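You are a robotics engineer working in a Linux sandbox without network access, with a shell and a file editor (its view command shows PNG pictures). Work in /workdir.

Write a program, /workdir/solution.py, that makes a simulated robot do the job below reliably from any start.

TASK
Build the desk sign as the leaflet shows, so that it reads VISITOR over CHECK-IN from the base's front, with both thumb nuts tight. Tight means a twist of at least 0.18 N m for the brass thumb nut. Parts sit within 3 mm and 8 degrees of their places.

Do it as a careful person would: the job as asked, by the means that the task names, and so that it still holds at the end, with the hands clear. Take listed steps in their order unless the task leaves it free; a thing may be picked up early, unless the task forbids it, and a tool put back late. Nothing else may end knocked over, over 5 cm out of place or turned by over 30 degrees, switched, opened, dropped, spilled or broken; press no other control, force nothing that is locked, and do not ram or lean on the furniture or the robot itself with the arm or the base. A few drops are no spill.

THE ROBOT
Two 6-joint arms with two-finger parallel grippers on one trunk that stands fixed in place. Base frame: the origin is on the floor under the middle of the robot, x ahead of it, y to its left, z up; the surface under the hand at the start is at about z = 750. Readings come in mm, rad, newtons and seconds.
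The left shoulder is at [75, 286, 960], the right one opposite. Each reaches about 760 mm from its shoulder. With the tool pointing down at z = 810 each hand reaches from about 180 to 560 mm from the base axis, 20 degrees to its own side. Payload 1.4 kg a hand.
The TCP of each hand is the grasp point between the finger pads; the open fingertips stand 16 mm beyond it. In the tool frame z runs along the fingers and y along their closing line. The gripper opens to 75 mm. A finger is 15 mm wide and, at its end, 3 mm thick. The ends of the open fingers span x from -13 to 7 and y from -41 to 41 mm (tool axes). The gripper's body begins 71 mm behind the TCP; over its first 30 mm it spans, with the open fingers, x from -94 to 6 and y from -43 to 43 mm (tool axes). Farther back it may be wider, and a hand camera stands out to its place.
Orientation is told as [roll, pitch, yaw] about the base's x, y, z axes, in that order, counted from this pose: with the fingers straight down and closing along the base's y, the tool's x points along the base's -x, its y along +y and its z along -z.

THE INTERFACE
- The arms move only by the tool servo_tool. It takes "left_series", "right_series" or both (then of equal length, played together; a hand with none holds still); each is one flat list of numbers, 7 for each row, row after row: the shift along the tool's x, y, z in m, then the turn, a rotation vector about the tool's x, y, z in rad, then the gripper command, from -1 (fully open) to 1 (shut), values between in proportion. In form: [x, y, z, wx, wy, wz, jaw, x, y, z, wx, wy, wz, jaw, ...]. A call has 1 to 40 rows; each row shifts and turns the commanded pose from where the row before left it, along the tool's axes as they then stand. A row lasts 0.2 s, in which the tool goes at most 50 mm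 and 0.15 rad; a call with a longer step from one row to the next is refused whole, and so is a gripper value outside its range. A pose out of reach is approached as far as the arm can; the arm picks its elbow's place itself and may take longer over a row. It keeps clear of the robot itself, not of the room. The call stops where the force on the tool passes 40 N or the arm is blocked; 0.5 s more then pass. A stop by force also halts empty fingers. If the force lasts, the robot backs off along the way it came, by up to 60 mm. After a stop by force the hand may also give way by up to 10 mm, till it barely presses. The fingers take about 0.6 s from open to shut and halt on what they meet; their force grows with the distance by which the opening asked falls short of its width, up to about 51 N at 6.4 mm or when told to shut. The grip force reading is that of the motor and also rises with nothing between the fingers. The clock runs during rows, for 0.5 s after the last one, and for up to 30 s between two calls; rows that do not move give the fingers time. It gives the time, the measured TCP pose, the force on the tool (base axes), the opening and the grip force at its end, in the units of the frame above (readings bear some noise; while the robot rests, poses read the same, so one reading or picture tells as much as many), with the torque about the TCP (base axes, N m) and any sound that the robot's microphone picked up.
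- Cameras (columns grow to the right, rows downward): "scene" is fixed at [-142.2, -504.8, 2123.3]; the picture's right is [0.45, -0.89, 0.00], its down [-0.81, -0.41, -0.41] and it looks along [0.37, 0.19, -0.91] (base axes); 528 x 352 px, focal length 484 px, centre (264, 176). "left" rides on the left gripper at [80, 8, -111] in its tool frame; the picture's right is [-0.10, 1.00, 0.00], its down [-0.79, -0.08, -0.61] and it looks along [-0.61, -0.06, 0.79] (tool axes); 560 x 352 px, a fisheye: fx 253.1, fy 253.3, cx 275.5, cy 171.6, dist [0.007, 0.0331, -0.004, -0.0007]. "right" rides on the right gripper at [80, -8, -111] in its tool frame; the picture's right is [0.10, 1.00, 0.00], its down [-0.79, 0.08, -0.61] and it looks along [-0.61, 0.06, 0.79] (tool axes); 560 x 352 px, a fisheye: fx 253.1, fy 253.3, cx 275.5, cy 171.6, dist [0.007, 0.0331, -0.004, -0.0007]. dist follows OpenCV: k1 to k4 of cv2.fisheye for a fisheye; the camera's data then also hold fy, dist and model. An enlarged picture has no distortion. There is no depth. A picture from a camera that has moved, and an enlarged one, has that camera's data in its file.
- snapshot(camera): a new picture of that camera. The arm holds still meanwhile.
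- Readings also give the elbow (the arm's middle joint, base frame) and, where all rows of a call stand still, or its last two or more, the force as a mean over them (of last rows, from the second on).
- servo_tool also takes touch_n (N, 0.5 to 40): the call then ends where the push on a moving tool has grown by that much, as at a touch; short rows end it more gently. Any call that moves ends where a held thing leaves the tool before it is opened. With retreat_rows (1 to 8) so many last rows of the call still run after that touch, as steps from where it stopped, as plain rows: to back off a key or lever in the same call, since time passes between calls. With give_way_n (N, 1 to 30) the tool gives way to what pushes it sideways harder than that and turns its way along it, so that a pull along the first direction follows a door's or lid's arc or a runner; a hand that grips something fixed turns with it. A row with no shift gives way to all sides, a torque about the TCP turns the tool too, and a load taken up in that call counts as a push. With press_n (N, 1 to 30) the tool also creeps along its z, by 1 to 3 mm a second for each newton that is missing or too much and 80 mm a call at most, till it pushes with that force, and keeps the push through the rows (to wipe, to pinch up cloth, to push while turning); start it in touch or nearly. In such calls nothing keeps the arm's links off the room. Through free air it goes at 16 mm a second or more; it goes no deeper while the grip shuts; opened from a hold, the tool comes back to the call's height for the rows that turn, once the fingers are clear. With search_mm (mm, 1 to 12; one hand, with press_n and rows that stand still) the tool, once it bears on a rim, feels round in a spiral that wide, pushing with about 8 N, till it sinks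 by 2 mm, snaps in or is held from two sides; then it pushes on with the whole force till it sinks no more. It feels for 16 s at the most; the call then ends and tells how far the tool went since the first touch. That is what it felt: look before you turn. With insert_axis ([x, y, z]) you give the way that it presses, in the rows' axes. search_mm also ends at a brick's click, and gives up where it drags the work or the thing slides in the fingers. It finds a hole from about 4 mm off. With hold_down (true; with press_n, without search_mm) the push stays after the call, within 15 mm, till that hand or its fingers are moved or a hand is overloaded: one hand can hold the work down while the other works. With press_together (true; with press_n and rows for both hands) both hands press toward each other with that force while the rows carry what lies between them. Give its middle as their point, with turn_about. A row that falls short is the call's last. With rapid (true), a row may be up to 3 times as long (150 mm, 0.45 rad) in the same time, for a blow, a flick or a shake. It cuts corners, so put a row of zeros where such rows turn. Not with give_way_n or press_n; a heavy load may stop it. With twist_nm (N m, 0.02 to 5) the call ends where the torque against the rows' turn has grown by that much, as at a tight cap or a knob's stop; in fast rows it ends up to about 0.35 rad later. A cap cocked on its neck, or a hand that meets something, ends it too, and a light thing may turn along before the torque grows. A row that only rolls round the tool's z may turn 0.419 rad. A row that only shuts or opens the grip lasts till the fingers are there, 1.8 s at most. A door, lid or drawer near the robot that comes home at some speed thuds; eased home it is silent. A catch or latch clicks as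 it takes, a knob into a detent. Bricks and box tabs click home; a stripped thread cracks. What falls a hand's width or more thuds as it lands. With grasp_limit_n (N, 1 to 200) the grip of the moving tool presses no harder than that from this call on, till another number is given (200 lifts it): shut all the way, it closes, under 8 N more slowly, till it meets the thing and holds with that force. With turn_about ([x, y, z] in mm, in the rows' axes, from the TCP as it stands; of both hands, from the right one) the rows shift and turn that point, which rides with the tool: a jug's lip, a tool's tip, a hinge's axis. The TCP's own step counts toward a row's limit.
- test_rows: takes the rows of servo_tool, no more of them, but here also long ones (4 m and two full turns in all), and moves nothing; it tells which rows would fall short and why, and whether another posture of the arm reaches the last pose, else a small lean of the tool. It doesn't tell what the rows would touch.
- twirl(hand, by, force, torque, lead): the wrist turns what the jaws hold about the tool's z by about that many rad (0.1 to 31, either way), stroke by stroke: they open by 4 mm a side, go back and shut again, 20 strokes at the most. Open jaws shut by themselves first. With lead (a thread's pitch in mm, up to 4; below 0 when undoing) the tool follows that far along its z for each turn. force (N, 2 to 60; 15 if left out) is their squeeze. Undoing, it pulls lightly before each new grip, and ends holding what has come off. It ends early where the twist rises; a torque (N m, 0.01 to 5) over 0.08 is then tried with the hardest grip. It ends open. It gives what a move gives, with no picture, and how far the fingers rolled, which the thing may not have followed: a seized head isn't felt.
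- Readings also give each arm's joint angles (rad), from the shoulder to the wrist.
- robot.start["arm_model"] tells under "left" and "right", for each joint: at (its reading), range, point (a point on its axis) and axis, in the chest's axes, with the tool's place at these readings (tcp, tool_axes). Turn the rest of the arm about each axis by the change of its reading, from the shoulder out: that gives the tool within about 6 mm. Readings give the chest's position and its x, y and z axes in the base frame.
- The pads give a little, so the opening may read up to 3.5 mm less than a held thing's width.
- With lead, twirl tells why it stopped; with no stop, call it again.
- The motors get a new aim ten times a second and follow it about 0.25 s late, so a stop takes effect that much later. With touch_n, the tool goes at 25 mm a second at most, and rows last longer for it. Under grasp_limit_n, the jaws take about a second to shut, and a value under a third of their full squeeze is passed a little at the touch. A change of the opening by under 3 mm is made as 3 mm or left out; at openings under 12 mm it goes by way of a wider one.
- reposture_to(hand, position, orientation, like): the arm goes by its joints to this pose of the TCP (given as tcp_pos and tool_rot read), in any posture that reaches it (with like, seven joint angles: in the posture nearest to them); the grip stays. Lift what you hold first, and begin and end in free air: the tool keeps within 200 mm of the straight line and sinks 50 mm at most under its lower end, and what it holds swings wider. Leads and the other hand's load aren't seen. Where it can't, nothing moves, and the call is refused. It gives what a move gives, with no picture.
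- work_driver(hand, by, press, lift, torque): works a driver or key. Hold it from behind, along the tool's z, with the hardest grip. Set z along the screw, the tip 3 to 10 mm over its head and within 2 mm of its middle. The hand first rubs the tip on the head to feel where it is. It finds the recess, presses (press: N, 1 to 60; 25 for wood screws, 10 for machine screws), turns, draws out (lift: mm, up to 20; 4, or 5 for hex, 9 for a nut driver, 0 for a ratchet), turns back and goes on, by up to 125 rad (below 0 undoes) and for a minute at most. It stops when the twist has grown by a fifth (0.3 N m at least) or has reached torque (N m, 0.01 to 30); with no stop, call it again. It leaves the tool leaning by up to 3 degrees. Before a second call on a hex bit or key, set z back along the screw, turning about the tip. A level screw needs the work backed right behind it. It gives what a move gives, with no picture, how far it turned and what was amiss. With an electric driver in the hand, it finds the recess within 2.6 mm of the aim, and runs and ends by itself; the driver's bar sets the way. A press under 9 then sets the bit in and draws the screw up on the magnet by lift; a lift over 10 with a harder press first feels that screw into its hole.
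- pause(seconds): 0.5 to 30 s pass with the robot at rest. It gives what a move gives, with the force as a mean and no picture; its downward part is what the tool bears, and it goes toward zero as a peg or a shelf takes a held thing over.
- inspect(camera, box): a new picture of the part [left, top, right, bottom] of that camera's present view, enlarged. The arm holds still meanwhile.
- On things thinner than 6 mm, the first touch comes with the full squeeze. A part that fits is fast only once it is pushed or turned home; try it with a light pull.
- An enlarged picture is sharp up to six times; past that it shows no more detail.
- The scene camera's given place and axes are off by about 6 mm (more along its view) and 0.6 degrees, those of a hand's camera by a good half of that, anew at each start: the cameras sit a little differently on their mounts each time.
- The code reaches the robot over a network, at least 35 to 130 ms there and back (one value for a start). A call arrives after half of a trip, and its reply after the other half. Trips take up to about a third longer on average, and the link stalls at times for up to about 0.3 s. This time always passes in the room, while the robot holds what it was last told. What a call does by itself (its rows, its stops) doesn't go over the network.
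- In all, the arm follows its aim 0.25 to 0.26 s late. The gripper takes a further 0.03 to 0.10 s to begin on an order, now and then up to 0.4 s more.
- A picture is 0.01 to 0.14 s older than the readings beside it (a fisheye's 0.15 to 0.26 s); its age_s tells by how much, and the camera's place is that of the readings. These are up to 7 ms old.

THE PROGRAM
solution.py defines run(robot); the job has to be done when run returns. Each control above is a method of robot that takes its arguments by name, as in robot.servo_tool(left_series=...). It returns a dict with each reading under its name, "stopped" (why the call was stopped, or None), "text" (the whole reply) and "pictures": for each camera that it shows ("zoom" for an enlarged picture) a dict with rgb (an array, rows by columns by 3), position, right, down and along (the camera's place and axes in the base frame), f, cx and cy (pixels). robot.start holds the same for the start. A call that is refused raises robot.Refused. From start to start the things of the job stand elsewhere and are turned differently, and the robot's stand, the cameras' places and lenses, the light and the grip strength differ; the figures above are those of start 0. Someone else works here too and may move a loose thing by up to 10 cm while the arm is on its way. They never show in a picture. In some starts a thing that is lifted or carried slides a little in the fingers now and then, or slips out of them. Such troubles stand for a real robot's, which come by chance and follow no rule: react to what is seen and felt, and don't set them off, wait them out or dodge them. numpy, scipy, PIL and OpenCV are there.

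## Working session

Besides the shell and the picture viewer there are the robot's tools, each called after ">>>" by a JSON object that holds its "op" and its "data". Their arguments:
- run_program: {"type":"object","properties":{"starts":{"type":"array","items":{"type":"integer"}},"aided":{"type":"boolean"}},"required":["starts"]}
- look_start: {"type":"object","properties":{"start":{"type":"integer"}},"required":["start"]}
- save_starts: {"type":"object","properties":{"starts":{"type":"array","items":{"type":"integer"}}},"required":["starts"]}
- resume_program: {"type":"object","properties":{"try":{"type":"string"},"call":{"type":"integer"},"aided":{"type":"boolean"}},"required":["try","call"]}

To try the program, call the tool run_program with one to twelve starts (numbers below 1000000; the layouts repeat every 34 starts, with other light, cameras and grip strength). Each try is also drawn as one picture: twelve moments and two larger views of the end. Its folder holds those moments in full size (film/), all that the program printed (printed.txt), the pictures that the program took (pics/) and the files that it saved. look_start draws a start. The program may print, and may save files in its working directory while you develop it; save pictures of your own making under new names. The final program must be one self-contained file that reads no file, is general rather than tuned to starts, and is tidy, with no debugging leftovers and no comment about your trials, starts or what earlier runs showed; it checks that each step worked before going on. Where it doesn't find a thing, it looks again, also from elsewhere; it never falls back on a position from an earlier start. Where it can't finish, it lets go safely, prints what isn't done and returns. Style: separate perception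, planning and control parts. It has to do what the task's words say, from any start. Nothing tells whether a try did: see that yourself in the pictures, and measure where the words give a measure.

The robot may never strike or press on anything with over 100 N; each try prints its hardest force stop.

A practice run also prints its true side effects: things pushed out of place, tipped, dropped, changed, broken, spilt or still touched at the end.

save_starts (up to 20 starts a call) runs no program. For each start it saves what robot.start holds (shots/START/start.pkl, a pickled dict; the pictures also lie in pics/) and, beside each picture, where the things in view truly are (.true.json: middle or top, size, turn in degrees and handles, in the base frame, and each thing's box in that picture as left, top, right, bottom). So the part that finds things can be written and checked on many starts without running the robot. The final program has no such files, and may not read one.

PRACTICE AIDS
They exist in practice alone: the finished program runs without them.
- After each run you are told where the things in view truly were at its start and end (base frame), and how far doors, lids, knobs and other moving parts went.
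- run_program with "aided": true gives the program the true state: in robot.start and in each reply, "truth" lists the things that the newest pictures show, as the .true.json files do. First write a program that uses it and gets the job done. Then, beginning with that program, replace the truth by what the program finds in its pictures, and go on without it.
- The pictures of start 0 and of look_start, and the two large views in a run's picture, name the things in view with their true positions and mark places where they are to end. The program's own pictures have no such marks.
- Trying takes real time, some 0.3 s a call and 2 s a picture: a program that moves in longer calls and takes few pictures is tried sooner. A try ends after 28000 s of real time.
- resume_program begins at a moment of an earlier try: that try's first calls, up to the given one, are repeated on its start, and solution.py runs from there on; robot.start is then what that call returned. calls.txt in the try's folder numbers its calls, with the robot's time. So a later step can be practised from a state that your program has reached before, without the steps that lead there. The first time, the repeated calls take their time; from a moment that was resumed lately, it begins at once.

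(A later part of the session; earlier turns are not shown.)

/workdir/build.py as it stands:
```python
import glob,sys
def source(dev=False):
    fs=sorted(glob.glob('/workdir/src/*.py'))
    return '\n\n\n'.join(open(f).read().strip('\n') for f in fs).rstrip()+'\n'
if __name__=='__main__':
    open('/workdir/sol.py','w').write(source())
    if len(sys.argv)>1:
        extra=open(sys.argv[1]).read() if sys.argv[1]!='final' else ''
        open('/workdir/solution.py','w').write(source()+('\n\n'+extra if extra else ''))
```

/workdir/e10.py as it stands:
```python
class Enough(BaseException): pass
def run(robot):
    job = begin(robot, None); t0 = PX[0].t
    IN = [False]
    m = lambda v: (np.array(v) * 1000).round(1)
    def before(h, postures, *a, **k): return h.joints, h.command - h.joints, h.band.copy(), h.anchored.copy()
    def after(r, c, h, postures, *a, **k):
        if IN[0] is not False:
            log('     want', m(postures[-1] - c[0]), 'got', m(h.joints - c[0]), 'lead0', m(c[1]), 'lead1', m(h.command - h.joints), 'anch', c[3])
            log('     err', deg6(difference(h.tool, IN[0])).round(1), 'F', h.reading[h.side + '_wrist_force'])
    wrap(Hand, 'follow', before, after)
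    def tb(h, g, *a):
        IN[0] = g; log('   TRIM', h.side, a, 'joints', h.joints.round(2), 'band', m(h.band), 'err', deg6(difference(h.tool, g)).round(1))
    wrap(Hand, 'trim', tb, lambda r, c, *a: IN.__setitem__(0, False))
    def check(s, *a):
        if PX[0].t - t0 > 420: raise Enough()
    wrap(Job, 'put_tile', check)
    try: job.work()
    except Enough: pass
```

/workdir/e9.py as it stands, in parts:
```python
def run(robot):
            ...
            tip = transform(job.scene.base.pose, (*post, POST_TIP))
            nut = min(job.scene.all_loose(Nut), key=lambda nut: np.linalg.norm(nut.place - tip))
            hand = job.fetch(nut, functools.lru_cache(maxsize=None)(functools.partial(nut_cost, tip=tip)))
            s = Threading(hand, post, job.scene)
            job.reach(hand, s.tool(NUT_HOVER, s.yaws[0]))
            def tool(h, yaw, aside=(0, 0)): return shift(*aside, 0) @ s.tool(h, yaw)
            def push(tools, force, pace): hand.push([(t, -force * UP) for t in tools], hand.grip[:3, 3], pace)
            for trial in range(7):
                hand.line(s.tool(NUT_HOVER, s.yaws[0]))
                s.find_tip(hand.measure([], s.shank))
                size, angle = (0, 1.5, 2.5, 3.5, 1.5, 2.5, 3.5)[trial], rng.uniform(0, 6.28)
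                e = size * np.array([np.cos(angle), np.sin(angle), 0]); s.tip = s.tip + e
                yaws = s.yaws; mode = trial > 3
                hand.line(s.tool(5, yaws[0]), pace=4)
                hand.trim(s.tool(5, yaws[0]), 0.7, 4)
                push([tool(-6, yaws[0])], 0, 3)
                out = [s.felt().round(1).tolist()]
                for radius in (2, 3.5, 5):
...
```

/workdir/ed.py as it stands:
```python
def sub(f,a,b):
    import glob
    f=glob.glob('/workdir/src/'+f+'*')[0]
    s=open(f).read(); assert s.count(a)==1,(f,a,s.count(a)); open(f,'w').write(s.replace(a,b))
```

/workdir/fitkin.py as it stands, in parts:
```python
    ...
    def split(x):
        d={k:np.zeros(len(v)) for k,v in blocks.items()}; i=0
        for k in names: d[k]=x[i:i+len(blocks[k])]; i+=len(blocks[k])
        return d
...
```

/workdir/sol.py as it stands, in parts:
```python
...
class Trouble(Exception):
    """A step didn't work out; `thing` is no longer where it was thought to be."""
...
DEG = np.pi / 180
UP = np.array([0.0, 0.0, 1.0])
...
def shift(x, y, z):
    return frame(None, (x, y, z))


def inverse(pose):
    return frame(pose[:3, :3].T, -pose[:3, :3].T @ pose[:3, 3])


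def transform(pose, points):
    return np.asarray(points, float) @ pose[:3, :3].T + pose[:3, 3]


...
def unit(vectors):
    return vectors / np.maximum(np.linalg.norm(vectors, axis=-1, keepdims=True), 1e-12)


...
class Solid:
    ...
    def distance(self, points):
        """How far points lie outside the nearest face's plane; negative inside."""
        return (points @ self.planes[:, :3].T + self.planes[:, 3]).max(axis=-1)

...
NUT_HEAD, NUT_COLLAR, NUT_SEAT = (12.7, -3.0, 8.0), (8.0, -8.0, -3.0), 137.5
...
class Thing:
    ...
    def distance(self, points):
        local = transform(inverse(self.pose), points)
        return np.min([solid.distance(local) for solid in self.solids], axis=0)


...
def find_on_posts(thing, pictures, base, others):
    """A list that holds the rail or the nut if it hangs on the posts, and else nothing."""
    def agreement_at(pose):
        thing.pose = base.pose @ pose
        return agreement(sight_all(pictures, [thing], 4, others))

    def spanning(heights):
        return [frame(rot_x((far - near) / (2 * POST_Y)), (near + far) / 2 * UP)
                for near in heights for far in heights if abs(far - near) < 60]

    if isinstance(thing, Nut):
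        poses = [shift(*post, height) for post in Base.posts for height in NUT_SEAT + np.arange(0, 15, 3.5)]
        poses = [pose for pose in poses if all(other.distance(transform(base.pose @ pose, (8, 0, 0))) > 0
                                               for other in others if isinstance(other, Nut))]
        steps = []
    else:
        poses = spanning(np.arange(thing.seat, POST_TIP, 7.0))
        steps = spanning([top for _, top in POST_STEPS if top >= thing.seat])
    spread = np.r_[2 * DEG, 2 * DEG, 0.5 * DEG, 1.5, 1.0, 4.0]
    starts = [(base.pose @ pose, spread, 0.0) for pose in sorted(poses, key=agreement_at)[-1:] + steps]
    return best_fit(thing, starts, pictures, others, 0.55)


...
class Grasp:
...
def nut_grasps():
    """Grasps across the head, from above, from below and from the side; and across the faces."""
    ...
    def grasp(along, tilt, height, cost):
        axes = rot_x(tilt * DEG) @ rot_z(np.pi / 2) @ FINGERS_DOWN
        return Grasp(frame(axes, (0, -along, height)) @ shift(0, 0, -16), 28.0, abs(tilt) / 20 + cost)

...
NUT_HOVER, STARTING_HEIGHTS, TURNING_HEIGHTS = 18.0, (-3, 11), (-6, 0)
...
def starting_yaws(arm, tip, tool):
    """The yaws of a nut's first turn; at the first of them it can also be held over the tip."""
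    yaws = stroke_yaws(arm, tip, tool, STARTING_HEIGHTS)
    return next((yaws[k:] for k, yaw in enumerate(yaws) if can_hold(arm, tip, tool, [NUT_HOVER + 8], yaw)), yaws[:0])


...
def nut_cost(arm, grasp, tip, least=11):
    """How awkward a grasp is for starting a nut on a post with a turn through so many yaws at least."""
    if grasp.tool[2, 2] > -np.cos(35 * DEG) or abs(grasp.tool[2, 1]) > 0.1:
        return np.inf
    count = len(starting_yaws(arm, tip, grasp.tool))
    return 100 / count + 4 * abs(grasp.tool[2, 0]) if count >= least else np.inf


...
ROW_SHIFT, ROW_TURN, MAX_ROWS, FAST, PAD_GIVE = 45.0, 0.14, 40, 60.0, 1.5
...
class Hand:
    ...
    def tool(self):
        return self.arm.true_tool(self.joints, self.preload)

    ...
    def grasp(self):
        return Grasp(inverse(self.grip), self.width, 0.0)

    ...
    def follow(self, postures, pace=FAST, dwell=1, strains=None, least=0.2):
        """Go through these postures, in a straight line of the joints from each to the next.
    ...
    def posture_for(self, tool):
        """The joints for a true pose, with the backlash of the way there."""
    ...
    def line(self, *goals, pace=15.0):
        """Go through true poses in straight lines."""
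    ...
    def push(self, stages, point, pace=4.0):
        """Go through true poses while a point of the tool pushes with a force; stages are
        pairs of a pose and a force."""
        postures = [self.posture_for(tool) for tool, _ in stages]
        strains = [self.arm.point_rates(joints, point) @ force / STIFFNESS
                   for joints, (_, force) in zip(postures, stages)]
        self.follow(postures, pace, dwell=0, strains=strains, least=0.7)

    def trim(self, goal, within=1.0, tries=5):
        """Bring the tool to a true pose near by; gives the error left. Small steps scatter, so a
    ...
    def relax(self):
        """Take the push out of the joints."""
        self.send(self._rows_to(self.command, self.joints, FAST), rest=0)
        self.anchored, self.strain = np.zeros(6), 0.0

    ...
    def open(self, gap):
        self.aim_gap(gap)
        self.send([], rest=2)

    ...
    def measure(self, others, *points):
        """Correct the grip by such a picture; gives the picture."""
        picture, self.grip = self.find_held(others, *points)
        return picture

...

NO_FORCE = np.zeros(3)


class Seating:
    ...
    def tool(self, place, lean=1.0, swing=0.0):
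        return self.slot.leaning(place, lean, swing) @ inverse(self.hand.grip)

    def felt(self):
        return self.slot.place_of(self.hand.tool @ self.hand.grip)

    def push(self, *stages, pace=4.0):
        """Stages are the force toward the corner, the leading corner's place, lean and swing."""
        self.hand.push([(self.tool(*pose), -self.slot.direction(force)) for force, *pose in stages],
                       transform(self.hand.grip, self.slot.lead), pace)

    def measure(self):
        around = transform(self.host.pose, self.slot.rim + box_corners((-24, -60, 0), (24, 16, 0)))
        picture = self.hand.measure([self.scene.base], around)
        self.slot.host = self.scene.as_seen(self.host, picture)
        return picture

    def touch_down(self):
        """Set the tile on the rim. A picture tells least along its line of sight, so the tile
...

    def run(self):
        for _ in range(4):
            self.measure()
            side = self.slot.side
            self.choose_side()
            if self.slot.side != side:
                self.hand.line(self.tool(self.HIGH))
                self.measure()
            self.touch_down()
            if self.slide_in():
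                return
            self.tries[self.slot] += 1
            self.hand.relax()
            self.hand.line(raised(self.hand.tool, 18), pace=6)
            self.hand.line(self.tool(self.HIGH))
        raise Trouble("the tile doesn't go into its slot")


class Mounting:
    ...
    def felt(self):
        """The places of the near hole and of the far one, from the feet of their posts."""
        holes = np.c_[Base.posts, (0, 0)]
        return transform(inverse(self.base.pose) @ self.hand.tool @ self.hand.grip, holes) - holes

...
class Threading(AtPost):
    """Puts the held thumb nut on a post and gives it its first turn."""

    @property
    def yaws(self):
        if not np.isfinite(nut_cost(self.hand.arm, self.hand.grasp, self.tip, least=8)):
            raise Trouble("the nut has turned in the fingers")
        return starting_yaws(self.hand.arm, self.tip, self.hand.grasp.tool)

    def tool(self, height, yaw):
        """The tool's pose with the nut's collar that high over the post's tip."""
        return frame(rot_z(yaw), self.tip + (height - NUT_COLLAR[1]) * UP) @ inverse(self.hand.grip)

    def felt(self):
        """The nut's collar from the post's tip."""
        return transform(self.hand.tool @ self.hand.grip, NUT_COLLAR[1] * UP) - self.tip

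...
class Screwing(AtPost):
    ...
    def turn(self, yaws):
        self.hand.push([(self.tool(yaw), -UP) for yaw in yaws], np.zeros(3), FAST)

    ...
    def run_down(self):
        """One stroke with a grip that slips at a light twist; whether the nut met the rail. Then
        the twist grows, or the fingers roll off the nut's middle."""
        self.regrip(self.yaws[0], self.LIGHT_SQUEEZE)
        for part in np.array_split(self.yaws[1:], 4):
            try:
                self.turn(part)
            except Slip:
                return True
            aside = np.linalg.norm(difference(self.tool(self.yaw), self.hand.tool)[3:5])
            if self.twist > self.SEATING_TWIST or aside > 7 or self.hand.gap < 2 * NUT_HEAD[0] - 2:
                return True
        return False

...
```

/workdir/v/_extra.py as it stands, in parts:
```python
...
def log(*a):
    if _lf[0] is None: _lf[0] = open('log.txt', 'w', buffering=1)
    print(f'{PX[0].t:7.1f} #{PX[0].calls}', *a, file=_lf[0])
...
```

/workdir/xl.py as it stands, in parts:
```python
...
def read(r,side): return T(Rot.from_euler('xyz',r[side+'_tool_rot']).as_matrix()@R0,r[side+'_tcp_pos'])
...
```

```bash
cd /workdir; for s in 289 253 146 46; do echo == $s; grep "TRIAL\|TROUBLE\|thread" runs/048_start$s/log.txt | cut -c14-220 | tr -d ','; done
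```

```text
== 289
RIAL right False 0 [-0.  0.] 0 [[0.5 1.1 -4.7] [0.9 0.5 -6.4]] 24.2
RIAL right False 1.5 [-0.  -1.5] 0 [[1.0 -0.2 -3.7] [1.6 -0.3 -6.9]] 24.2
RIAL right False 2.5 [-2.  -1.5] 0 [[1.0 -0.8 -6.3] [0.6 -0.9 -7.3]] 24.2
TRIAL right False 3.5 [0.2 3.5] 3 [[0.7 0.3 0.8] [2.0 1.3 0.6] [5.0 -1.7 1.0] [3.0 0.3 1.0] [1.9 1.6 0.6]] 24.2
TRIAL right True 1.5 [-0.  -1.5] 3 [[-0.6 -0.3 0.9] [-0.4 -0.6 0.3] [0.6 -1.2 0.3] [0.6 -0.4 0.1] [0.3 0.3 0.3]] 24.2
TRIAL right True 2.5 [1.4 2. ] 3 [[0.9 0.6 0.5] [0.6 0.3 -0.1] [1.6 0.6 0.1] [3.6 -0.7 -0.0] [2.7 0.4 0.7]] 24.2
TRIAL right True 3.5 [-3.4 -0.9] 3 [[1.5 1.3 0.3] [2.2 1.1 0.0] [0.9 1.4 -0.1] [1.9 1.4 0.3] [1.5 1.9 0.4]] 24.2
  thread [0.6 0.1 0.7] gap 24.2 M -0.03 1
  thread [0.5 0.  0.3] gap 24.2 M -0.02 1
  thread [-1.7  2.  -7.4] gap 24.2 M 0.13 28
TRIAL right False 0 [0. 0.] 0 [[0.8 0.4 -4.1] [0.1 0.2 -7.2]] 24.8
TRIAL right False 1.5 [-1.5 -0.1] 0 [[1.2 -0.4 -4.4] [0.8 -0.5 -5.9]] 24.8
TRIAL right False 2.5 [ 1.4 -2.1] 3 [[-0.4 0.2 1.6] [-0.1 -0.8 1.7] [0.3 -0.4 1.7] [0.6 -0.1 1.9] [1.1 -0.2 1.3]] 24.8
TRIAL right False 3.5 [3.1 1.6] 3 [[1.1 -0.5 1.9] [1.7 0.0 1.9] [2.4 -0.5 1.7] [5.1 2.3 -6.2] [4.2 2.8 -5.9]] 24.8
TRIAL right True 1.5 [ 1.5 -0.2] 3 [[-0.7 -0.9 2.4] [-0.0 0.3 1.8] [0.6 0.1 2.3] [1.2 2.1 2.0] [1.4 -0.1 1.8]] 24.8
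TRIAL right True 2.5 [-2.2 -1.2] 0 [[-0.3 -0.3 -5.0] [-0.2 -0.5 -5.1]] 24.8
TRIAL right True 3.5 [-2.8  2.1] 3 [[1.3 1.4 3.1] [1.8 1.3 3.3] [2.0 0.4 3.3] [3.8 -1.2 3.4] [3.7 -0.5 2.7]] 24.8
  thread [ 1.8 -0.2 -4.4] gap 24.8 M -0.03 1
  thread [ 1.4  0.3 -5. ] gap 24.8 M -0.03 1
  thread [ 0.4  2.3 -5.3] gap 24.8 M 0.1 29
== 253
RIAL left False 0 [0. 0.] 0 [[1.1 -0.6 -4.6] [1.4 0.1 -7.0]] 24.2
RIAL left False 1.5 [ 0.9 -1.2] 2 [[0.9 0.6 1.7] [0.2 -0.2 2.1] [1.8 -0.6 -3.1] [1.9 -1.2 -6.3]] 24.2
RIAL left False 2.5 [1.6 1.9] 3 [[0.5 -0.4 2.1] [0.7 -0.1 2.5] [2.1 -1.3 2.4] [3.2 -1.6 2.4] [3.9 -1.2 1.7]] 24.2
TRIAL left False 3.5 [-3.3  1.1] 3 [[-0.6 0.2 2.3] [-0.4 0.1 2.3] [-0.6 0.2 1.8] [2.8 1.7 2.6] [2.9 1.1 2.3]] 24.2
TRIAL left True 1.5 [-0.3  1.5] 3 [[1.2 -0.3 3.4] [0.7 -0.7 2.9] [0.8 -0.8 3.7] [2.3 0.5 3.4] [2.2 0.3 2.7]] 24.2
TRIAL left True 2.5 [1.3 2.1] 3 [[-1.1 -0.9 4.6] [-0.3 -0.5 4.0] [0.5 -0.6 4.5] [1.0 -0.3 4.4] [1.5 0.0 4.3]] 24.2
TRIAL left True 3.5 [-3.2 -1.5] 3 [[-0.4 -0.7 4.4] [0.4 -0.3 4.4] [0.9 -0.6 4.8] [2.6 0.8 4.6] [1.6 0.0 4.3]] 24.2
  thread [-0.2 -0.4 -2.8] gap 24.2 M -0.06 1
  thread [ 0.1 -0.5 -3.1] gap 24.2 M -0.02 1
  thread [-0.6  0.4 -3.1] gap 24.2 M 0.07 8
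TRIAL right False 0 [0. 0.] 0 [[1.3 -0.5 -4.3] [0.9 -1.2 -6.6]] 24.8
TRIAL right False 1.5 [1.5 0. ] 3 [[-1.0 -0.6 1.6] [-0.2 -0.9 1.9] [0.2 -0.6 1.7] [1.3 -2.8 1.6] [1.0 -2.1 0.9]] 24.8
TRIAL right False 2.5 [-0.4  2.5] 3 [[-0.7 0.2 1.7] [2.1 -0.4 1.8] [2.4 -1.6 1.8] [2.6 -1.5 1.7] [2.5 -2.6 1.9]] 24.6
TRIAL right False 3.5 [-0.4 -3.5] 3 [[0.7 -0.5 1.2] [1.1 -0.5 1.2] [1.4 -0.6 1.1] [2.3 0.0 1.0] [2.2 0.3 0.7]] 24.6
TRIAL right True 1.5 [-1.4  0.4] 1 [[-1.2 -1.6 1.5] [-0.1 -0.8 -6.5] [-0.3 -0.2 -6.5]] 24.8
TRIAL right True 2.5 [0.4 2.5] 3 [[-0.7 -0.2 1.6] [-0.0 -0.3 1.7] [0.2 0.9 1.6] [0.8 0.2 1.4] [0.4 0.5 1.6]] 24.8
TRIAL right True 3.5 [-2.7 -2.2] 3 [[-1.1 -0.2 2.1] [-0.8 0.8 1.7] [-0.3 0.3 2.0] [0.5 -0.6 2.0] [-0.1 -0.8 1.7]] 24.8
  thread [-0.3 -0.1  2.9] gap 24.8 M 0.05 1
  thread [-0.1 -0.8  2.5] gap 24.8 M 0.02 1
  thread [ 1.5  1.3 -4.4] gap 24.8 M 0.08 29
== 146
RIAL right False 0 [ 0. -0.] 3 [[-1.1 -0.4 1.0] [-1.6 -0.5 0.8] [-1.0 -0.6 1.1] [0.0 -0.6 0.9] [-0.0 0.1 0.6]] 24.1
RIAL right False 1.5 [ 0.4 -1.4] 3 [[-0.3 -0.2 1.0] [-0.5 0.1 0.6] [2.9 1.7 0.5] [1.9 2.3 0.7] [1.6 2.6 0.1]] 24.1
RIAL right False 2.5 [-2.3 -0.9] 0 [[-0.4 -0.5 -6.6] [-0.5 -0.5 -7.0]] 24.1
TRIAL right False 3.5 [ 2.6 -2.4] 3 [[-1.3 -0.2 1.3] [0.3 2.4 1.3] [2.0 2.6 1.3] [2.2 3.1 1.4] [2.6 2.8 0.6]] 24.1
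TRIAL right True 1.5 [ 0.6 -1.4] 3 [[-0.1 0.6 2.3] [0.5 0.4 1.4] [0.4 0.8 1.5] [1.8 1.5 1.5] [1.4 1.6 1.6]] 24.1
TRIAL right True 2.5 [ 0.6 -2.4] 3 [[0.8 0.7 1.6] [0.4 0.7 1.2] [0.6 0.3 0.9] [1.0 0.4 0.7] [0.9 1.0 1.7]] 24.1
TRIAL right True 3.5 [-3.1 -1.6] 3 [[0.9 0.5 1.2] [0.3 1.1 0.7] [0.4 0.9 0.7] [1.1 0.7 0.9] [0.9 1.5 0.6]] 24.1
  thread [-0.5  1.   1.8] gap 24.1 M 0.02 1
  thread [0.3 0.1 1.4] gap 24.1 M 0.06 1
  thread [ 1.   0.6 -6.2] gap 24.1 M 0.07 28
TRIAL right False 0 [-0. -0.] 3 [[-2.2 -0.4 1.2] [-2.1 0.2 1.3] [-1.5 0.5 1.2] [-0.9 0.2 1.3] [-0.5 1.1 1.1]] 24.9
TRIAL right False 1.5 [-0.1  1.5] 1 [[0.3 -0.0 1.8] [1.4 1.0 -6.1] [1.0 0.8 -6.2]] 24.9
TRIAL right False 2.5 [ 2.5 -0.4] 3 [[0.2 -1.2 1.8] [0.3 -0.7 1.7] [3.1 -1.4 1.6] [4.1 -1.4 -6.1] [4.0 -2.0 -6.0]] 24.9
TRIAL right False 3.5 [ 2.6 -2.3] 3 [[-1.2 -0.4 1.9] [-0.9 -0.4 2.0] [3.3 0.9 1.9] [3.9 1.7 1.8] [3.9 -0.1 1.5]] 24.9
TRIAL right True 1.5 [-1.1  1. ] 0 [[0.3 -0.7 -4.9] [0.2 -0.5 -5.2]] 24.9
TRIAL right True 2.5 [-1.9  1.6] 3 [[0.6 -0.2 2.6] [1.2 0.8 2.3] [1.2 -0.1 2.3] [1.7 0.4 2.3] [1.4 -0.6 2.1]] 24.9
TRIAL right True 3.5 [-3.5 -0.2] 0 [[-1.7 -1.8 -3.8] [-2.0 -2.2 -4.7]] 24.9
  thread [-1.3 -2.2  3.7] gap 24.9 M -0.02 1
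  thread [-1.2 -0.6  3.3] gap 24.9 M 0.04 1
  thread [ 2.7  2.2 -4.8] gap 24.9 M 0.08 29
== 46
RIAL right False 0 [-0.  0.] 0 [[-0.7 -0.6 -7.2] [-1.0 -0.4 -7.7]] 24.3
RIAL right False 1.5 [-0.1  1.5] 3 [[-0.7 -0.5 0.5] [-0.3 -1.0 0.4] [3.4 1.5 0.5] [4.1 3.1 0.6] [4.5 2.1 0.2]] 24.3
RIAL right False 2.5 [-0.2  2.5] 3 [[-0.4 -0.5 0.7] [1.2 -0.9 0.8] [1.9 1.0 0.8] [2.0 3.9 0.6] [0.9 4.2 0.4]] 24.3
TRIAL right False 3.5 [ 1.5 -3.1] 3 [[0.1 -1.5 0.6] [0.4 -1.6 0.7] [0.7 -1.2 0.8] [1.5 2.0 0.8] [1.3 2.6 0.5]] 24.3
TRIAL right True 1.5 [-1.4 -0.4] 0 [[-1.2 -0.7 -5.0] [-2.2 -0.4 -7.7]] 24.3
TRIAL right True 2.5 [2.1 1.3] 3 [[-0.8 -0.8 -0.1] [-0.2 -0.8 -0.1] [0.6 -0.4 0.2] [0.2 0.2 -0.2] [0.9 -0.4 -0.4]] 24.3
TRIAL right True 3.5 [2.1 2.8] 3 [[-0.4 -0.4 0.9] [0.2 -0.7 0.9] [0.1 -0.2 0.7] [2.7 0.0 0.9] [1.4 0.9 0.4]] 24.3
  thread [-0.3 -0.8 -5.9] gap 24.3 M 0.04 1
  thread [-0.3 -0.9 -6.5] gap 24.3 M 0.06 1
  thread [ 0.5  0.6 -7. ] gap 24.3 M 0.09 29
TRIAL right False 0 [-0.  0.] 0 [[-0.4 0.2 -5.8] [-0.9 0.3 -7.6]] 24.6
TRIAL right False 1.5 [1.2 1. ] 0 [[0.2 0.6 -5.6] [0.6 1.2 -8.4]] 24.6
TRIAL right False 2.5 [2.4 0.7] 3 [[-0.4 -0.4 0.1] [0.1 -0.7 0.1] [1.1 -2.7 0.1] [1.5 -2.2 0.0] [1.2 -1.7 0.3]] 24.6
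TRIAL right False 3.5 [-3.4 -0.9] 3 [[-0.9 -0.4 0.2] [-0.3 -1.0 0.2] [0.2 -0.3 0.3] [0.4 -0.2 0.2] [0.5 0.1 -0.1]] 24.6
TRIAL right True 1.5 [ 1.1 -1.1] 0 [[0.2 -0.1 -5.1] [0.1 -0.2 -8.7]] 24.6
TRIAL right True 2.5 [0.2 2.5] 3 [[0.2 -0.4 -0.5] [0.5 -0.1 -0.7] [0.7 -0.4 -0.6] [1.3 -1.1 -0.4] [0.8 -1.5 -0.0]] 24.6
TRIAL right True 3.5 [-2.3  2.6] 3 [[-0.6 -0.3 -0.5] [-0.3 -0.1 -0.8] [0.1 -0.2 -0.8] [0.2 -1.2 -0.7] [0.2 -0.7 -1.0]] 24.6
  thread [ 0.5 -0.5 -0.9] gap 24.6 M -0.04 1
  thread [ 0.6  0.1 -1.3] gap 24.6 M 0.02 1
  thread [-0.2 -1.5 -8.4] gap 24.6 M 0.1 29
```

```bash
cd /workdir && grep -h "thread" runs/04[0-8]_start*/log.txt | sed 's/.*gap \([0-9.]*\).*/\1/' | sort -n | uniq -c | head -8; cat > p90.py <<'E'
from ed import sub
sub('85', '''    """Puts the held thumb nut on a post and gives it its first turn."""

    @property
    def yaws(self):
        if not np.isfinite(nut_cost(self.hand.arm, self.hand.grasp, self.tip, least=8)):
            raise Trouble("the nut has turned in the fingers")
        return starting_yaws(self.hand.arm, self.tip, self.hand.grasp.tool)
''', '''    """Puts the held thumb nut on a post and gives it its first turn. A nut that stands on the
    tip wanders as it turns, and drops; if it doesn't, the next try aims a little aside."""

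    ASIDES = ((0, 0, 0), (0, 0, 0), (2, 0, 0), (-2, 0, 0), (0, 2, 0), (0, -2, 0))

    @property
    def yaws(self):
        if self.hand.gap < NUT_ASKEW or np.isinf(nut_cost(self.hand.arm, self.hand.grasp, self.tip, least=8)):
            raise Trouble("the nut has slid in the fingers")
        return starting_yaws(self.hand.arm, self.tip, self.hand.grasp.tool)
''')
sub('85', '''    def run(self):
        hand = self.hand
        for _ in range(4):
            hand.line(self.tool(NUT_HOVER, self.yaws[0]))
            self.find_tip(hand.measure([], self.shank))
            yaws = self.yaws
            hand.line(self.tool(3, yaws[0]), pace=4)
            hand.trim(self.tool(3, yaws[0]), 0.7, 4)
            self.push(-6, yaws[:1], 0, 3)
            self.push(-9, yaws[:1], 2, 3)
            self.push(self.felt()[2] - 0.5, yaws, 3, FAST)
            if self.felt()[2] < -3 and np.linalg.norm(self.felt()[:2]) < 5:
                return
            hand.relax()
            hand.line(self.tool(3, yaws[-1]), pace=4)
            hand.follow([hand.posture_for(self.tool(3, yaw)) for yaw in yaws[::-1]], dwell=0)
        raise Trouble("the nut doesn't go on its post")
''', '''    def touch_down(self, yaw, eye):
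        """Push the nut on the tip. If it touches too early, it is taken to lie that much farther
        along the line of sight."""
        hand, sight = self.hand, self.tip - eye
        hand.line(self.tool(4, yaw), pace=4)
        hand.trim(self.tool(4, yaw), 0.7, 4)
        self.push(-6, [yaw], 0, 3)
        self.push(-9, [yaw], 2, 3)
        early = np.clip(self.felt()[2] - 0.8, 0, 4)
        hand.grip = inverse(hand.tool) @ shift(*-early * sight / sight[2]) @ hand.tool @ hand.grip

    def drops(self, yaws):
        """Whether the nut is down on the post after a turn."""
        self.push(self.felt()[2] - 0.5, yaws, 3, FAST)
        if self.felt()[2] > -3:
            self.push(-9, yaws[-1:], 2, 3)
        return self.felt()[2] < -3 and np.linalg.norm(self.felt()[:2]) < 6

    def run(self):
        hand = self.hand
        for aside in self.ASIDES:
            hand.line(self.tool(NUT_HOVER, self.yaws[0]))
            picture = hand.measure([], self.shank)
            self.find_tip(picture)
            self.tip, yaws = self.tip + aside, self.yaws
            self.touch_down(yaws[0], picture.eye)
            if self.drops(yaws):
                return
            hand.relax()
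            hand.line(self.tool(4, yaws[-1]), pace=4)
            hand.follow([hand.posture_for(self.tool(4, yaw)) for yaw in yaws[::-1]], dwell=0)
        raise Trouble("the nut doesn't go on its post")
''')
sub('85', "or self.hand.gap < 2 * NUT_HEAD[0] - 2:", "or self.hand.gap < NUT_ASKEW:")
sub('85', "NO_FORCE = np.zeros(3)\n", "NO_FORCE = np.zeros(3)\nNUT_ASKEW = 2 * NUT_HEAD[0] - 2  # a smaller gap: the pads are off the nut's middle\n")
sub('75', '''    if grasp.tool[2, 2] > -np.cos(35 * DEG) or abs(grasp.tool[2, 1]) > 0.1:
''', '''    if grasp.tool[2, 2] > -np.cos(35 * DEG) or abs(grasp.tool[2, 1]) > 0.1 or transform(grasp.tool, 16 * UP)[2] > 6:
''')
sub('50', '''        poses = [pose for pose in poses if all(other.distance(transform(base.pose @ pose, (8, 0, 0))) > 0
''', '''        poses = [pose for pose in poses if all(other.distance((base.pose @ pose)[:3, 3]) > 10
''')
E
PYTHONPATH=. python p90.py; sed -n 470,482p src/75_grasps.py | head -0; python - <<'E'
s=open('e9.py').read()
a=s.index("            def tool(h, yaw"); b=s.index("            hand.line(s.tool(NUT_HOVER, s.yaws[0]))\n            s.run()")
new='''            E = [np.zeros(3)]; ft = s.find_tip; n = [0]
            def find_tip(p): ft(p); s.tip = s.tip + E[0]; n[0] += 1
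            s.find_tip = find_tip
            for size, along in ((2.5, 0), (0, 3.5), (3.5, 0)):
                angle = rng.uniform(0, 6.28); E[0] = size * np.array([np.cos(angle), np.sin(angle), 0]); n[0] = 0
                hand.grip = shift(*along * unit(np.array([80, 0, -127.]))) @ hand.grip
                try: s.run(); r = 'ok'
                except Trouble as t: r = 'FAIL'
                log(' TRIAL', hand.side, size, along, 'attempts', n[0], r, len(s.yaws))
                if r == 'ok':
                    yaws = s.yaws; hand.relax(); hand.line(s.tool(2, yaws[-1]), pace=4)
                    hand.follow([hand.posture_for(s.tool(2, yaw)) for yaw in yaws[::-1]], dwell=0)
            E[0] = np.zeros(3)
'''
open('e10.py','w').write(s[:a]+new+s[b:])
E
./mk.sh e10.py; python build.py; python - <<'E'
from sol import *
for g in nut_grasps():
    if g.tool[2,2] < -np.cos(35*DEG): print(transform(g.tool,16*UP).round(1), end=' ')
E
```

```text
      1 22.1
      2 22.2
     28 24.1
     70 24.2
     79 24.3
     99 24.4
     38 24.5
     79 24.6
[ 3.2  0.  -3.1] [ 2.2  0.  -3.6] [ 1.1  0.  -3.9] [ 0.  0. -4.] [-1.1  0.  -3.9] [-2.2  0.  -3.6] [-3.3  0.  -3.1] [ 1.8  0.  -0.5] [ 1.2  0.  -0.8] [ 0.6  0.  -0.9] [ 0.  0. -1.] [-0.6  0.  -0.9] [-1.2  0.  -0.8] [-1.8  0.  -0.5] [0.5 0.  1.6] [0.3 0.  1.6] [0.2 0.  1.5] [0.  0.  1.5] [-0.2  0.   1.5] [-0.3  0.   1.6] [-0.5  0.   1.6] 
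```

>>> {"op": "run_program", "data": {"starts": [289,253,146]}}

```text
start 289: the program ran to its end; ended at 437 s after 195 calls; force stops 0; side effects: none; picture: runs/049_start289/film.png
truly, at the start (base frame, mm): slotted rail middle [516.0, -155.0, 771.0], turned -90.0 degrees; top rail middle [454.0, -155.0, 769.0], turned -90.0 degrees; letter c tile middle [342.0, 279.0, 774.0], turned 128.0 degrees; letter h tile middle [396.0, -459.0, 779.0], turned -92.0 degrees; letter e tile middle [616.0, 206.0, 774.0], turned -140.0 degrees; letter c tile middle [358.0, -629.0, 774.0], turned 0.0 degrees; letter k tile middle [528.0, -366.0, 774.0], turned -92.0 degrees; dash tile middle [327.0, 327.0, 774.0], turned 125.0 degrees; letter i tile middle [400.0, 150.0, 779.0], turned -90.0 degrees; letter n tile middle [254.0, -611.0, 774.0], turned 69.0 degrees; letter v tile middle [210.0, -71.0, 774.0], turned 105.0 degrees; letter i tile middle [470.0, -513.0, 779.0], turned -92.0 degrees; letter s tile middle [475.0, 202.0, 779.0], turned -90.0 degrees; letter i tile middle [216.0, -548.0, 774.0], turned -149.0 degrees; letter t tile middle [400.0, 98.0, 779.0], turned -90.0 degrees; letter o tile middle [564.0, -498.0, 774.0], turned 7.0 degrees
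truly, at the end (base frame, mm): slotted rail middle [516.0, -155.0, 771.0], turned -90.0 degrees; top rail middle [454.0, -155.0, 769.0], turned -90.0 degrees; letter c tile middle [342.0, 279.0, 774.0], turned 128.0 degrees; letter h tile middle [396.0, -459.0, 779.0], turned -92.0 degrees; letter e tile middle [616.0, 206.0, 774.0], turned -140.0 degrees; letter c tile middle [358.0, -629.0, 774.0], turned 0.0 degrees; letter k tile middle [528.0, -366.0, 774.0], turned -92.0 degrees; dash tile middle [327.0, 327.0, 774.0], turned 125.0 degrees; letter i tile middle [400.0, 150.0, 779.0], turned -90.0 degrees; letter n tile middle [254.0, -611.0, 774.0], turned 69.0 degrees; letter v tile middle [210.0, -71.0, 774.0], turned 105.0 degrees; letter i tile middle [470.0, -513.0, 779.0], turned -92.0 degrees; letter s tile middle [475.0, 202.0, 779.0], turned -90.0 degrees; letter i tile middle [216.0, -548.0, 774.0], turned -149.0 degrees; letter t tile middle [400.0, 98.0, 779.0], turned -90.0 degrees; letter o tile middle [564.0, -498.0, 774.0], turned 7.0 degrees

start 253: the program ran to its end; ended at 546 s after 224 calls; force stops 0; side effects: none; picture: runs/049_start253/film.png
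truly, at the start (base frame, mm): slotted rail middle [466.0, -150.0, 771.0], turned -90.0 degrees; top rail middle [404.0, -150.0, 769.0], turned -90.0 degrees; letter c tile middle [350.0, 202.0, 779.0], turned -90.0 degrees; letter h tile middle [349.0, -450.0, 779.0], turned -90.0 degrees; letter e tile middle [544.0, 281.0, 774.0], turned 146.0 degrees; letter c tile middle [196.0, -354.0, 756.0], turned -116.0 degrees; letter k tile middle [410.0, -348.0, 774.0], turned 29.0 degrees; dash tile middle [308.0, 303.0, 774.0], turned -4.0 degrees; letter i tile middle [350.0, 150.0, 779.0], turned -90.0 degrees; letter n tile middle [349.0, -398.0, 779.0], turned -90.0 degrees; letter v tile middle [199.0, 57.0, 774.0], turned -25.0 degrees; letter i tile middle [424.0, -502.0, 779.0], turned -90.0 degrees; letter s tile middle [425.0, 202.0, 779.0], turned -90.0 degrees; letter i tile middle [280.0, -600.0, 774.0], turned -98.0 degrees; letter t tile middle [350.0, 98.0, 779.0], turned -90.0 degrees; letter o tile middle [485.0, -367.0, 774.0], turned -167.0 degrees
truly, at the end (base frame, mm): slotted rail middle [466.0, -150.0, 771.0], turned -90.0 degrees; top rail middle [404.0, -150.0, 769.0], turned -90.0 degrees; letter c tile middle [350.0, 202.0, 779.0], turned -90.0 degrees; letter h tile middle [349.0, -450.0, 779.0], turned -90.0 degrees; letter e tile middle [544.0, 281.0, 774.0], turned 146.0 degrees; letter c tile middle [196.0, -354.0, 756.0], turned -116.0 degrees; letter k tile middle [410.0, -348.0, 774.0], turned 29.0 degrees; dash tile middle [308.0, 303.0, 774.0], turned -4.0 degrees; letter i tile middle [350.0, 150.0, 779.0], turned -90.0 degrees; letter n tile middle [349.0, -398.0, 779.0], turned -90.0 degrees; letter v tile middle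 [199.0, 57.0, 774.0], turned -25.0 degrees; letter i tile middle [424.0, -502.0, 779.0], turned -90.0 degrees; letter s tile middle [425.0, 202.0, 779.0], turned -90.0 degrees; letter i tile middle [280.0, -600.0, 774.0], turned -98.0 degrees; letter t tile middle [350.0, 98.0, 779.0], turned -90.0 degrees; letter o tile middle [485.0, -367.0, 774.0], turned -167.0 degrees

start 146: the program crashed; ended at 239 s after 105 calls; force stops 1, the hardest at 45 N; side effects: sg nut0 is still touched; picture: runs/049_start146/film.png
truly, at the start (base frame, mm): slotted rail middle [567.0, -215.0, 771.0], turned -89.0 degrees; top rail middle [505.0, -216.0, 769.0], turned -89.0 degrees; letter c tile middle [274.0, 98.0, 774.0], turned -43.0 degrees; letter h tile middle [449.0, -500.0, 779.0], turned -90.0 degrees; letter e tile middle [521.0, -20.0, 756.0], turned -17.0 degrees; letter c tile middle [248.0, -481.0, 774.0], turned -151.0 degrees; letter k tile middle [660.0, -427.0, 774.0], turned 73.0 degrees; dash tile middle [432.0, 236.0, 774.0], turned 130.0 degrees; letter i tile middle [450.0, 100.0, 779.0], turned -90.0 degrees; letter n tile middle [466.0, -631.0, 774.0], turned -48.0 degrees; letter v tile middle [276.0, -15.0, 774.0], turned 123.0 degrees; letter i tile middle [524.0, -552.0, 779.0], turned -90.0 degrees; letter s tile middle [525.0, 152.0, 779.0], turned -90.0 degrees; letter i tile middle [257.0, -273.0, 774.0], turned -72.0 degrees; letter t tile middle [426.0, 195.0, 774.0], turned 175.0 degrees; letter o tile middle [667.0, -494.0, 774.0], turned -109.0 degrees
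truly, at the end (base frame, mm): slotted rail middle [567.0, -215.0, 771.0], turned -89.0 degrees; top rail middle [505.0, -216.0, 769.0], turned -89.0 degrees; letter c tile middle [274.0, 98.0, 774.0], turned -43.0 degrees; letter h tile middle [449.0, -500.0, 779.0], turned -90.0 degrees; letter e tile middle [521.0, -20.0, 756.0], turned -17.0 degrees; letter c tile middle [248.0, -481.0, 774.0], turned -151.0 degrees; letter k tile middle [660.0, -427.0, 774.0], turned 73.0 degrees; dash tile middle [432.0, 236.0, 774.0], turned 130.0 degrees; letter i tile middle [450.0, 100.0, 779.0], turned -90.0 degrees; letter n tile middle [466.0, -631.0, 774.0], turned -48.0 degrees; letter v tile middle [276.0, -15.0, 774.0], turned 123.0 degrees; letter i tile middle [524.0, -552.0, 779.0], turned -90.0 degrees; letter s tile middle [525.0, 152.0, 779.0], turned -90.0 degrees; letter i tile middle [257.0, -273.0, 774.0], turned -72.0 degrees; letter t tile middle [426.0, 195.0, 774.0], turned 175.0 degrees; letter o tile middle [667.0, -494.0, 774.0], turned -109.0 degrees
een(self.scene.base, picture).pose, (*self.post, POST_TIP))
                         ~~~~~~~~~~~~~~~~~~^^^^^^^^^^^^^^^^^^^^^^^^^^
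  File "solution.py", line 1638, in as_seen
    seen.pose = self.expected(host, host, picture)
                ~~~~~~~~~~~~~^^^^^^^^^^^^^^^^^^^^^
  File "solution.py", line 3554, in g
    r = f(*a, **k)
  File "solution.py", line 1633, in expected
    raise Trouble("the sign is not seen where it should be", self.base)
<run_path>.Trouble: the sign is not seen where it should be

During handling of the above exception, another exception occurred:

Traceback (most recent call last):
  File "solution.py", line 3688, in run
    log('FAILED', t); job.recover()
                      ~~~~~~~~~~~^^
  File "solution.py", line 3650, in g
    try: return f(*a)
                ~^^^^
  File "solution.py", line 3554, in g
    r = f(*a, **k)
  File "solution.py", line 3256, in recover
    self.free_hand()
    ~~~~~~~~~~~~~~^^
  File "solution.py", line 3251, in free_hand
    self.set_down(hand, Transfer(self.scene, thing, [], self.tried))
    ~~~~~~~~~~~~~^^^^^^^^^^^^^^^^^^^^^^^^^^^^^^^^^^^^^^^^^^^^^^^^^^^
  File "solution.py", line 3554, in g
    r = f(*a, **k)
  File "solution.py", line 3163, in set_down
    self.reach(hand, raised(tool, leeway(hand.arm, tool, raised, LIFTS) or LIFTS[0]))
    ~~~~~~~~~~^^^^^^^^^^^^^^^^^^^^^^^^^^^^^^^^^^^^^^^^^^^^^^^^^^^^^^^^^^^^^^^^^^^^^^^
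  File "solution.py", line 3020, in reach
    hand.trim(tool, 5.0, 2)
    ~~~~~~~~~^^^^^^^^^^^^^^
  File "solution.py", line 3554, in g
    r = f(*a, **k)
  File "solution.py", line 2575, in trim
    self.follow([self.joints + TRIM_GAIN * step * (miss > 0.5 * min(within, miss.max()))], dwell=0)
    ~~~~~~~~~~~^^^^^^^^^^^^^^^^^^^^^^^^^^^^^^^^^^^^^^^^^^^^^^^^^^^^^^^^^^^^^^^^^^^^^^^^^^^^^^^^^^^^
  File "solution.py", line 2528, in follow
    self.send(commands[1:], (4 if pace > FAST / 2 else 2) - dwell)
    ~~~~~~~~~^^^^^^^^^^^^^^^^^^^^^^^^^^^^^^^^^^^^^^^^^^^^^^^^^^^^^
  File "solution.py", line 2495, in send
    raise kind(f"the {self.side} arm stopped: {stopped}")
<run_path>.Bump: the right arm stopped: stopped in row 5 (right hand): the force on the tool passed its limit at 45 N (the readings are from after the stop); the commanded pose is now the measured one
```

```bash
cd /workdir; for s in 289 253 146; do echo == $s; grep "TRIAL\|TROUBLE\|thread" runs/049_start$s/log.txt | sed 's/^ *[0-9.]* #[0-9]* *//; s/thread //; s/ gap.* \([0-9]*\)$/x\1/; s/x1$//' | tr '\n' ' ' | sed 's/\(TRIAL[^[]*\)/\1\n/g'; echo; done
```

```text
== 289
[-0.5  1.1  3. ] [-0.3  1.   2.5] [-1.   1.9 -7.4]x11 TRIAL right 2.5 0 attempts 1 ok 11 
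[0.1 0.8 3.5] [-0.2  0.8  3. ] [ 0.5 -0.  -6.9]x10 TRIAL right 0 3.5 attempts 1 ok 10 
[-1.1  0.3  2.2] [-0.5 -0.4  1.6] [-0.4  5.9  1.2]x9 [0.2 6.8 0.7] [-0.6 -0.1  1.6] [-0.4 -0.3  1.2] [1.3 4.8 0.9]x8 [1.9 4.6 1.1] [0.8 0.3 2. ] [0.3 0.6 1.5] [-0.1  3.1  1.1]x8 [0.3 3.2 0.5] TROUBLE the nut has slid in the fingers None < yaws run run <module> _run_code _run_module_as_main TROUBLE the nut has slid in the fingers None < yaws run <module> _run_code _run_module_as_main [-0.3 -1.   1.4] [-0.2 -1.1  0.8] [ 2.7  0.8 -6.5]x29 TRIAL right 2.5 0 attempts 1 ok 29 
[ 0.6 -0.7  4.3] [ 0.6 -0.4  3.8] [ 1.1  2.2 -1. ]x29 [ 1.2  0.7 -7.1] TRIAL right 0 3.5 attempts 1 ok 29 
[ 1.6 -0.5  2.2] [ 1.4 -0.2  1.6] [-2.3  2.6 -4.4]x29 TRIAL right 3.5 0 attempts 1 ok 29 
[-1.  -0.4  1.3] [-0.8 -0.8  1. ] [ 0.8  1.2 -6.9]x29 
== 253
[-0.3  0.1  1.6] [-0.1  0.6  1.1] [ 2.5 -0.7 -7.3]x29 TRIAL left 2.5 0 attempts 1 ok 29 
[ 0.5 -0.7  4.4] [-0.9 -2.2 -3.6] [ 4.5  2.4 -4.5]x29 TRIAL left 0 3.5 attempts 1 ok 29 
[-1.3  2.4 -0.1] [-1.2  2.5 -0.5] [-5.7 -9.5 -1.1]x29 [-5.4 -9.3 -0.8] [ 0.7 -1.4  3. ] [ 0.8 -1.4  2.6] [ 3.8 -1.4 -7.1]x29 TRIAL left 3.5 0 attempts 2 ok 29 
[ 0.4 -0.8 -1.5] [ 0.2 -0.1 -4.5] [-1.1  2.5 -4.8]x11 [-1.  -0.5  0.3] [-1.1  0.8 -0.1] [-0.   3.4 -3.3]x29 TRIAL right 2.5 0 attempts 1 ok 29 
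[ 0.9 -0.3  2.1] [ 0.8 -0.2  1.6] [-0.4 -0.1 -3.9]x29 TRIAL right 0 3.5 attempts 1 ok 29 
[0.7 0.7 1.3] [ 0.4 -0.3  0.8] [4.9 1.6 2.1]x29 [4.8 1.3 1.1] [0.4 0.  0.8] [0.2 0.1 0.1] [2.6 0.5 1.2]x29 [3.1 0.3 0.2] [-0.6 -0.8  0.3] [-0.5 -1.3 -0. ] [ 2.3 -2.8 -3.7]x29 TRIAL right 3.5 0 attempts 3 ok 29 
[ 0.3 -0.3 -4.9] [ 0.1 -0.3 -7.7] [ 0.7 -1.5 -8.4]x29 
== 146
[ 0.2 -0.2 -3.1] [-0.3  0.7 -6. ] [-2.2  2.4 -6.9]x28 TRIAL right 2.5 0 attempts 1 ok 28 
[-3.5  1.5  1.6] [-4.4  2.6 -0.4] [-5.7  7.9 -3. ]x28 [-5.3  8.9 -4.8] TROUBLE the sign is not seen where it should be Base@[ 409 -200  750] < expected as_seen find_tip find_tip run run <module> TRIAL right 0 3.5 attempts 1 FAIL 28 TROUBLE the sign is not seen where it should be Base@
[ 409 -200  750] < expected as_seen find_tip find_tip run run <module> TRIAL right 3.5 0 attempts 0 FAIL 28 TROUBLE the sign is not seen where it should be Base@
[ 409 -200  750] < expected as_seen find_tip find_tip run run <module> TROUBLE the right arm stopped: stopped in row 5 (right hand): the force on the tool passed its limit at 45 N (the readings are from after the stop); the commanded pose is now the measured one None < send follow trim reach set_down free_hand 
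```

```bash
cd /workdir && cat > p91.py <<'E'
from ed import sub
sub('85', "np.linalg.norm(self.felt()[:2]) < 6", "np.linalg.norm(self.felt()[:2]) < 7")
E
PYTHONPATH=. python p91.py; python build.py; python build.py final; wc solution.py; awk 'length>120' solution.py | wc -l; sed -n 1,40p solution.py; python - <<'E'
import ast,re,collections
src=open('solution.py').read(); t=ast.parse(src)
words=collections.Counter(re.findall(r'[A-Za-z_][A-Za-z_0-9]*',src))
defs=[]
for n in ast.walk(t):
    if isinstance(n,(ast.FunctionDef,ast.ClassDef)): defs.append(n.name)
    elif isinstance(n,ast.Name) and isinstance(n.ctx,ast.Store): defs.append(n.id)
    elif isinstance(n,ast.Attribute) and isinstance(n.ctx,ast.Store): defs.append(n.attr)
    elif isinstance(n,ast.alias): defs.append((n.asname or n.name).split('.')[0])
    elif isinstance(n,ast.arg): defs.append(n.arg)
print('once:',sorted({d for d in defs if words[d]<2}))
for f in ast.walk(t):
    if isinstance(f,ast.FunctionDef):
        loads={n.id for n in ast.walk(f) if isinstance(n,ast.Name) and isinstance(n.ctx,ast.Load)}
        st={n.id for n in ast.walk(f) if isinstance(n,ast.Name) and isinstance(n.ctx,ast.Store)}|{a.arg for a in f.args.args}
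        u=st-loads-{'_','self','cls'}
        if u: print(f.name,f.lineno,u)
E
grep -n "print(\|open(\|pickle\|truth\|time\.\|TODO\|trial\|earlier run\|start [0-9]" solution.py; grep -n "^# [A-Z]" solution.py
```

```text
  3483  20002 169932 solution.py
0
"""Build the desk sign: VISITOR over CHECK-IN, both thumb nuts tight.

Perception fits edge models of the parts, and the arms' own errors, to the hand cameras' pictures.
Planning chooses views, grasps and routes. Control moves the soft joints and fits the parts by feel.
The job takes the leaflet's steps in their order and checks each one.

Lengths are in mm, angles in rad, poses are 4 x 4 matrices in the robot's base frame.
"""
import copy
import functools
import itertools
from collections import Counter, namedtuple

import cv2
import numpy as np
from scipy import ndimage
from scipy.sparse import coo_matrix
from scipy.sparse.csgraph import connected_components
from scipy.spatial import ConvexHull, cKDTree
from scipy.spatial.transform import Rotation


class Trouble(Exception):
    """A step didn't work out; `thing` is no longer where it was thought to be."""

    def __init__(self, message, thing=None):
        super().__init__(message)
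        self.thing = thing


class Bump(Trouble):
    """An arm has met something, which may have moved."""


class Slip(Trouble):
    """The fingers have lost what they gripped."""


# ======================================================================================
# Geometry
once: ['_mask_blue', '_mask_brass', '_mask_open', '_mask_wood']
outline 514 {'eye'}
outline 596 {'eye'}
766:    def _mask_open(self):
2590:    def open(self, gap):
2628:            self.open(self.gap + 18)
2923:        self.hand.open(self.OPEN)
3473:                print(f"The {hand.side} hand stays where it is: {trouble}.")
3481:        print("The sign reads VISITOR over CHECK-IN, and both thumb nuts are tight.")
3483:        print(f"Not done ({trouble}):", "; ".join(step[0] for step in job.steps_due()))
40:# Geometry
161:# Models: the arms
318:# Models: the things of the job and the gripper
320:# Every part's x points away from the reader, its y to the reader's left and its z up.
333:# What tells the inner side of an edge from the outer one; from RIDGE on any change will do.
606:# Cross sections of a finger: their z, the x of their back edge and their thickness.
628:# The middle lines of the letters' strokes, to the right and upward from the middle of the face.
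647:# Perception: pictures
650:# For each cue: the weights of the log colours, the least level inside, the least step across the
871:# Perception: fitting arms and things to what is seen
874:# How far a picture's pose may be off: in the survey to which the arm is fitted, and elsewhere.
1028:# Perception: finding the things
1397:# Perception: the letters
1476:# Perception: the scene
1679:# Planning: free space and routes
1820:# Planning: where to look from
1823:# Places of the tools in the robot's own reach, as x, y, z and yaw, pitch, roll in degrees.
1911:# Planning: grasps, and changes of grasp by way of the desk
1991:# What may be changed in a grasp: skews about the vertical and about a level axis and a roll about the
2003:# How a part may be let go on the desk, how it then rests, and what that costs.
2319:# Planning: the parts' places
2408:# Control: one hand
2646:# Control: fitting the parts
2984:# Control: both hands at the desk
3268:# The job
```

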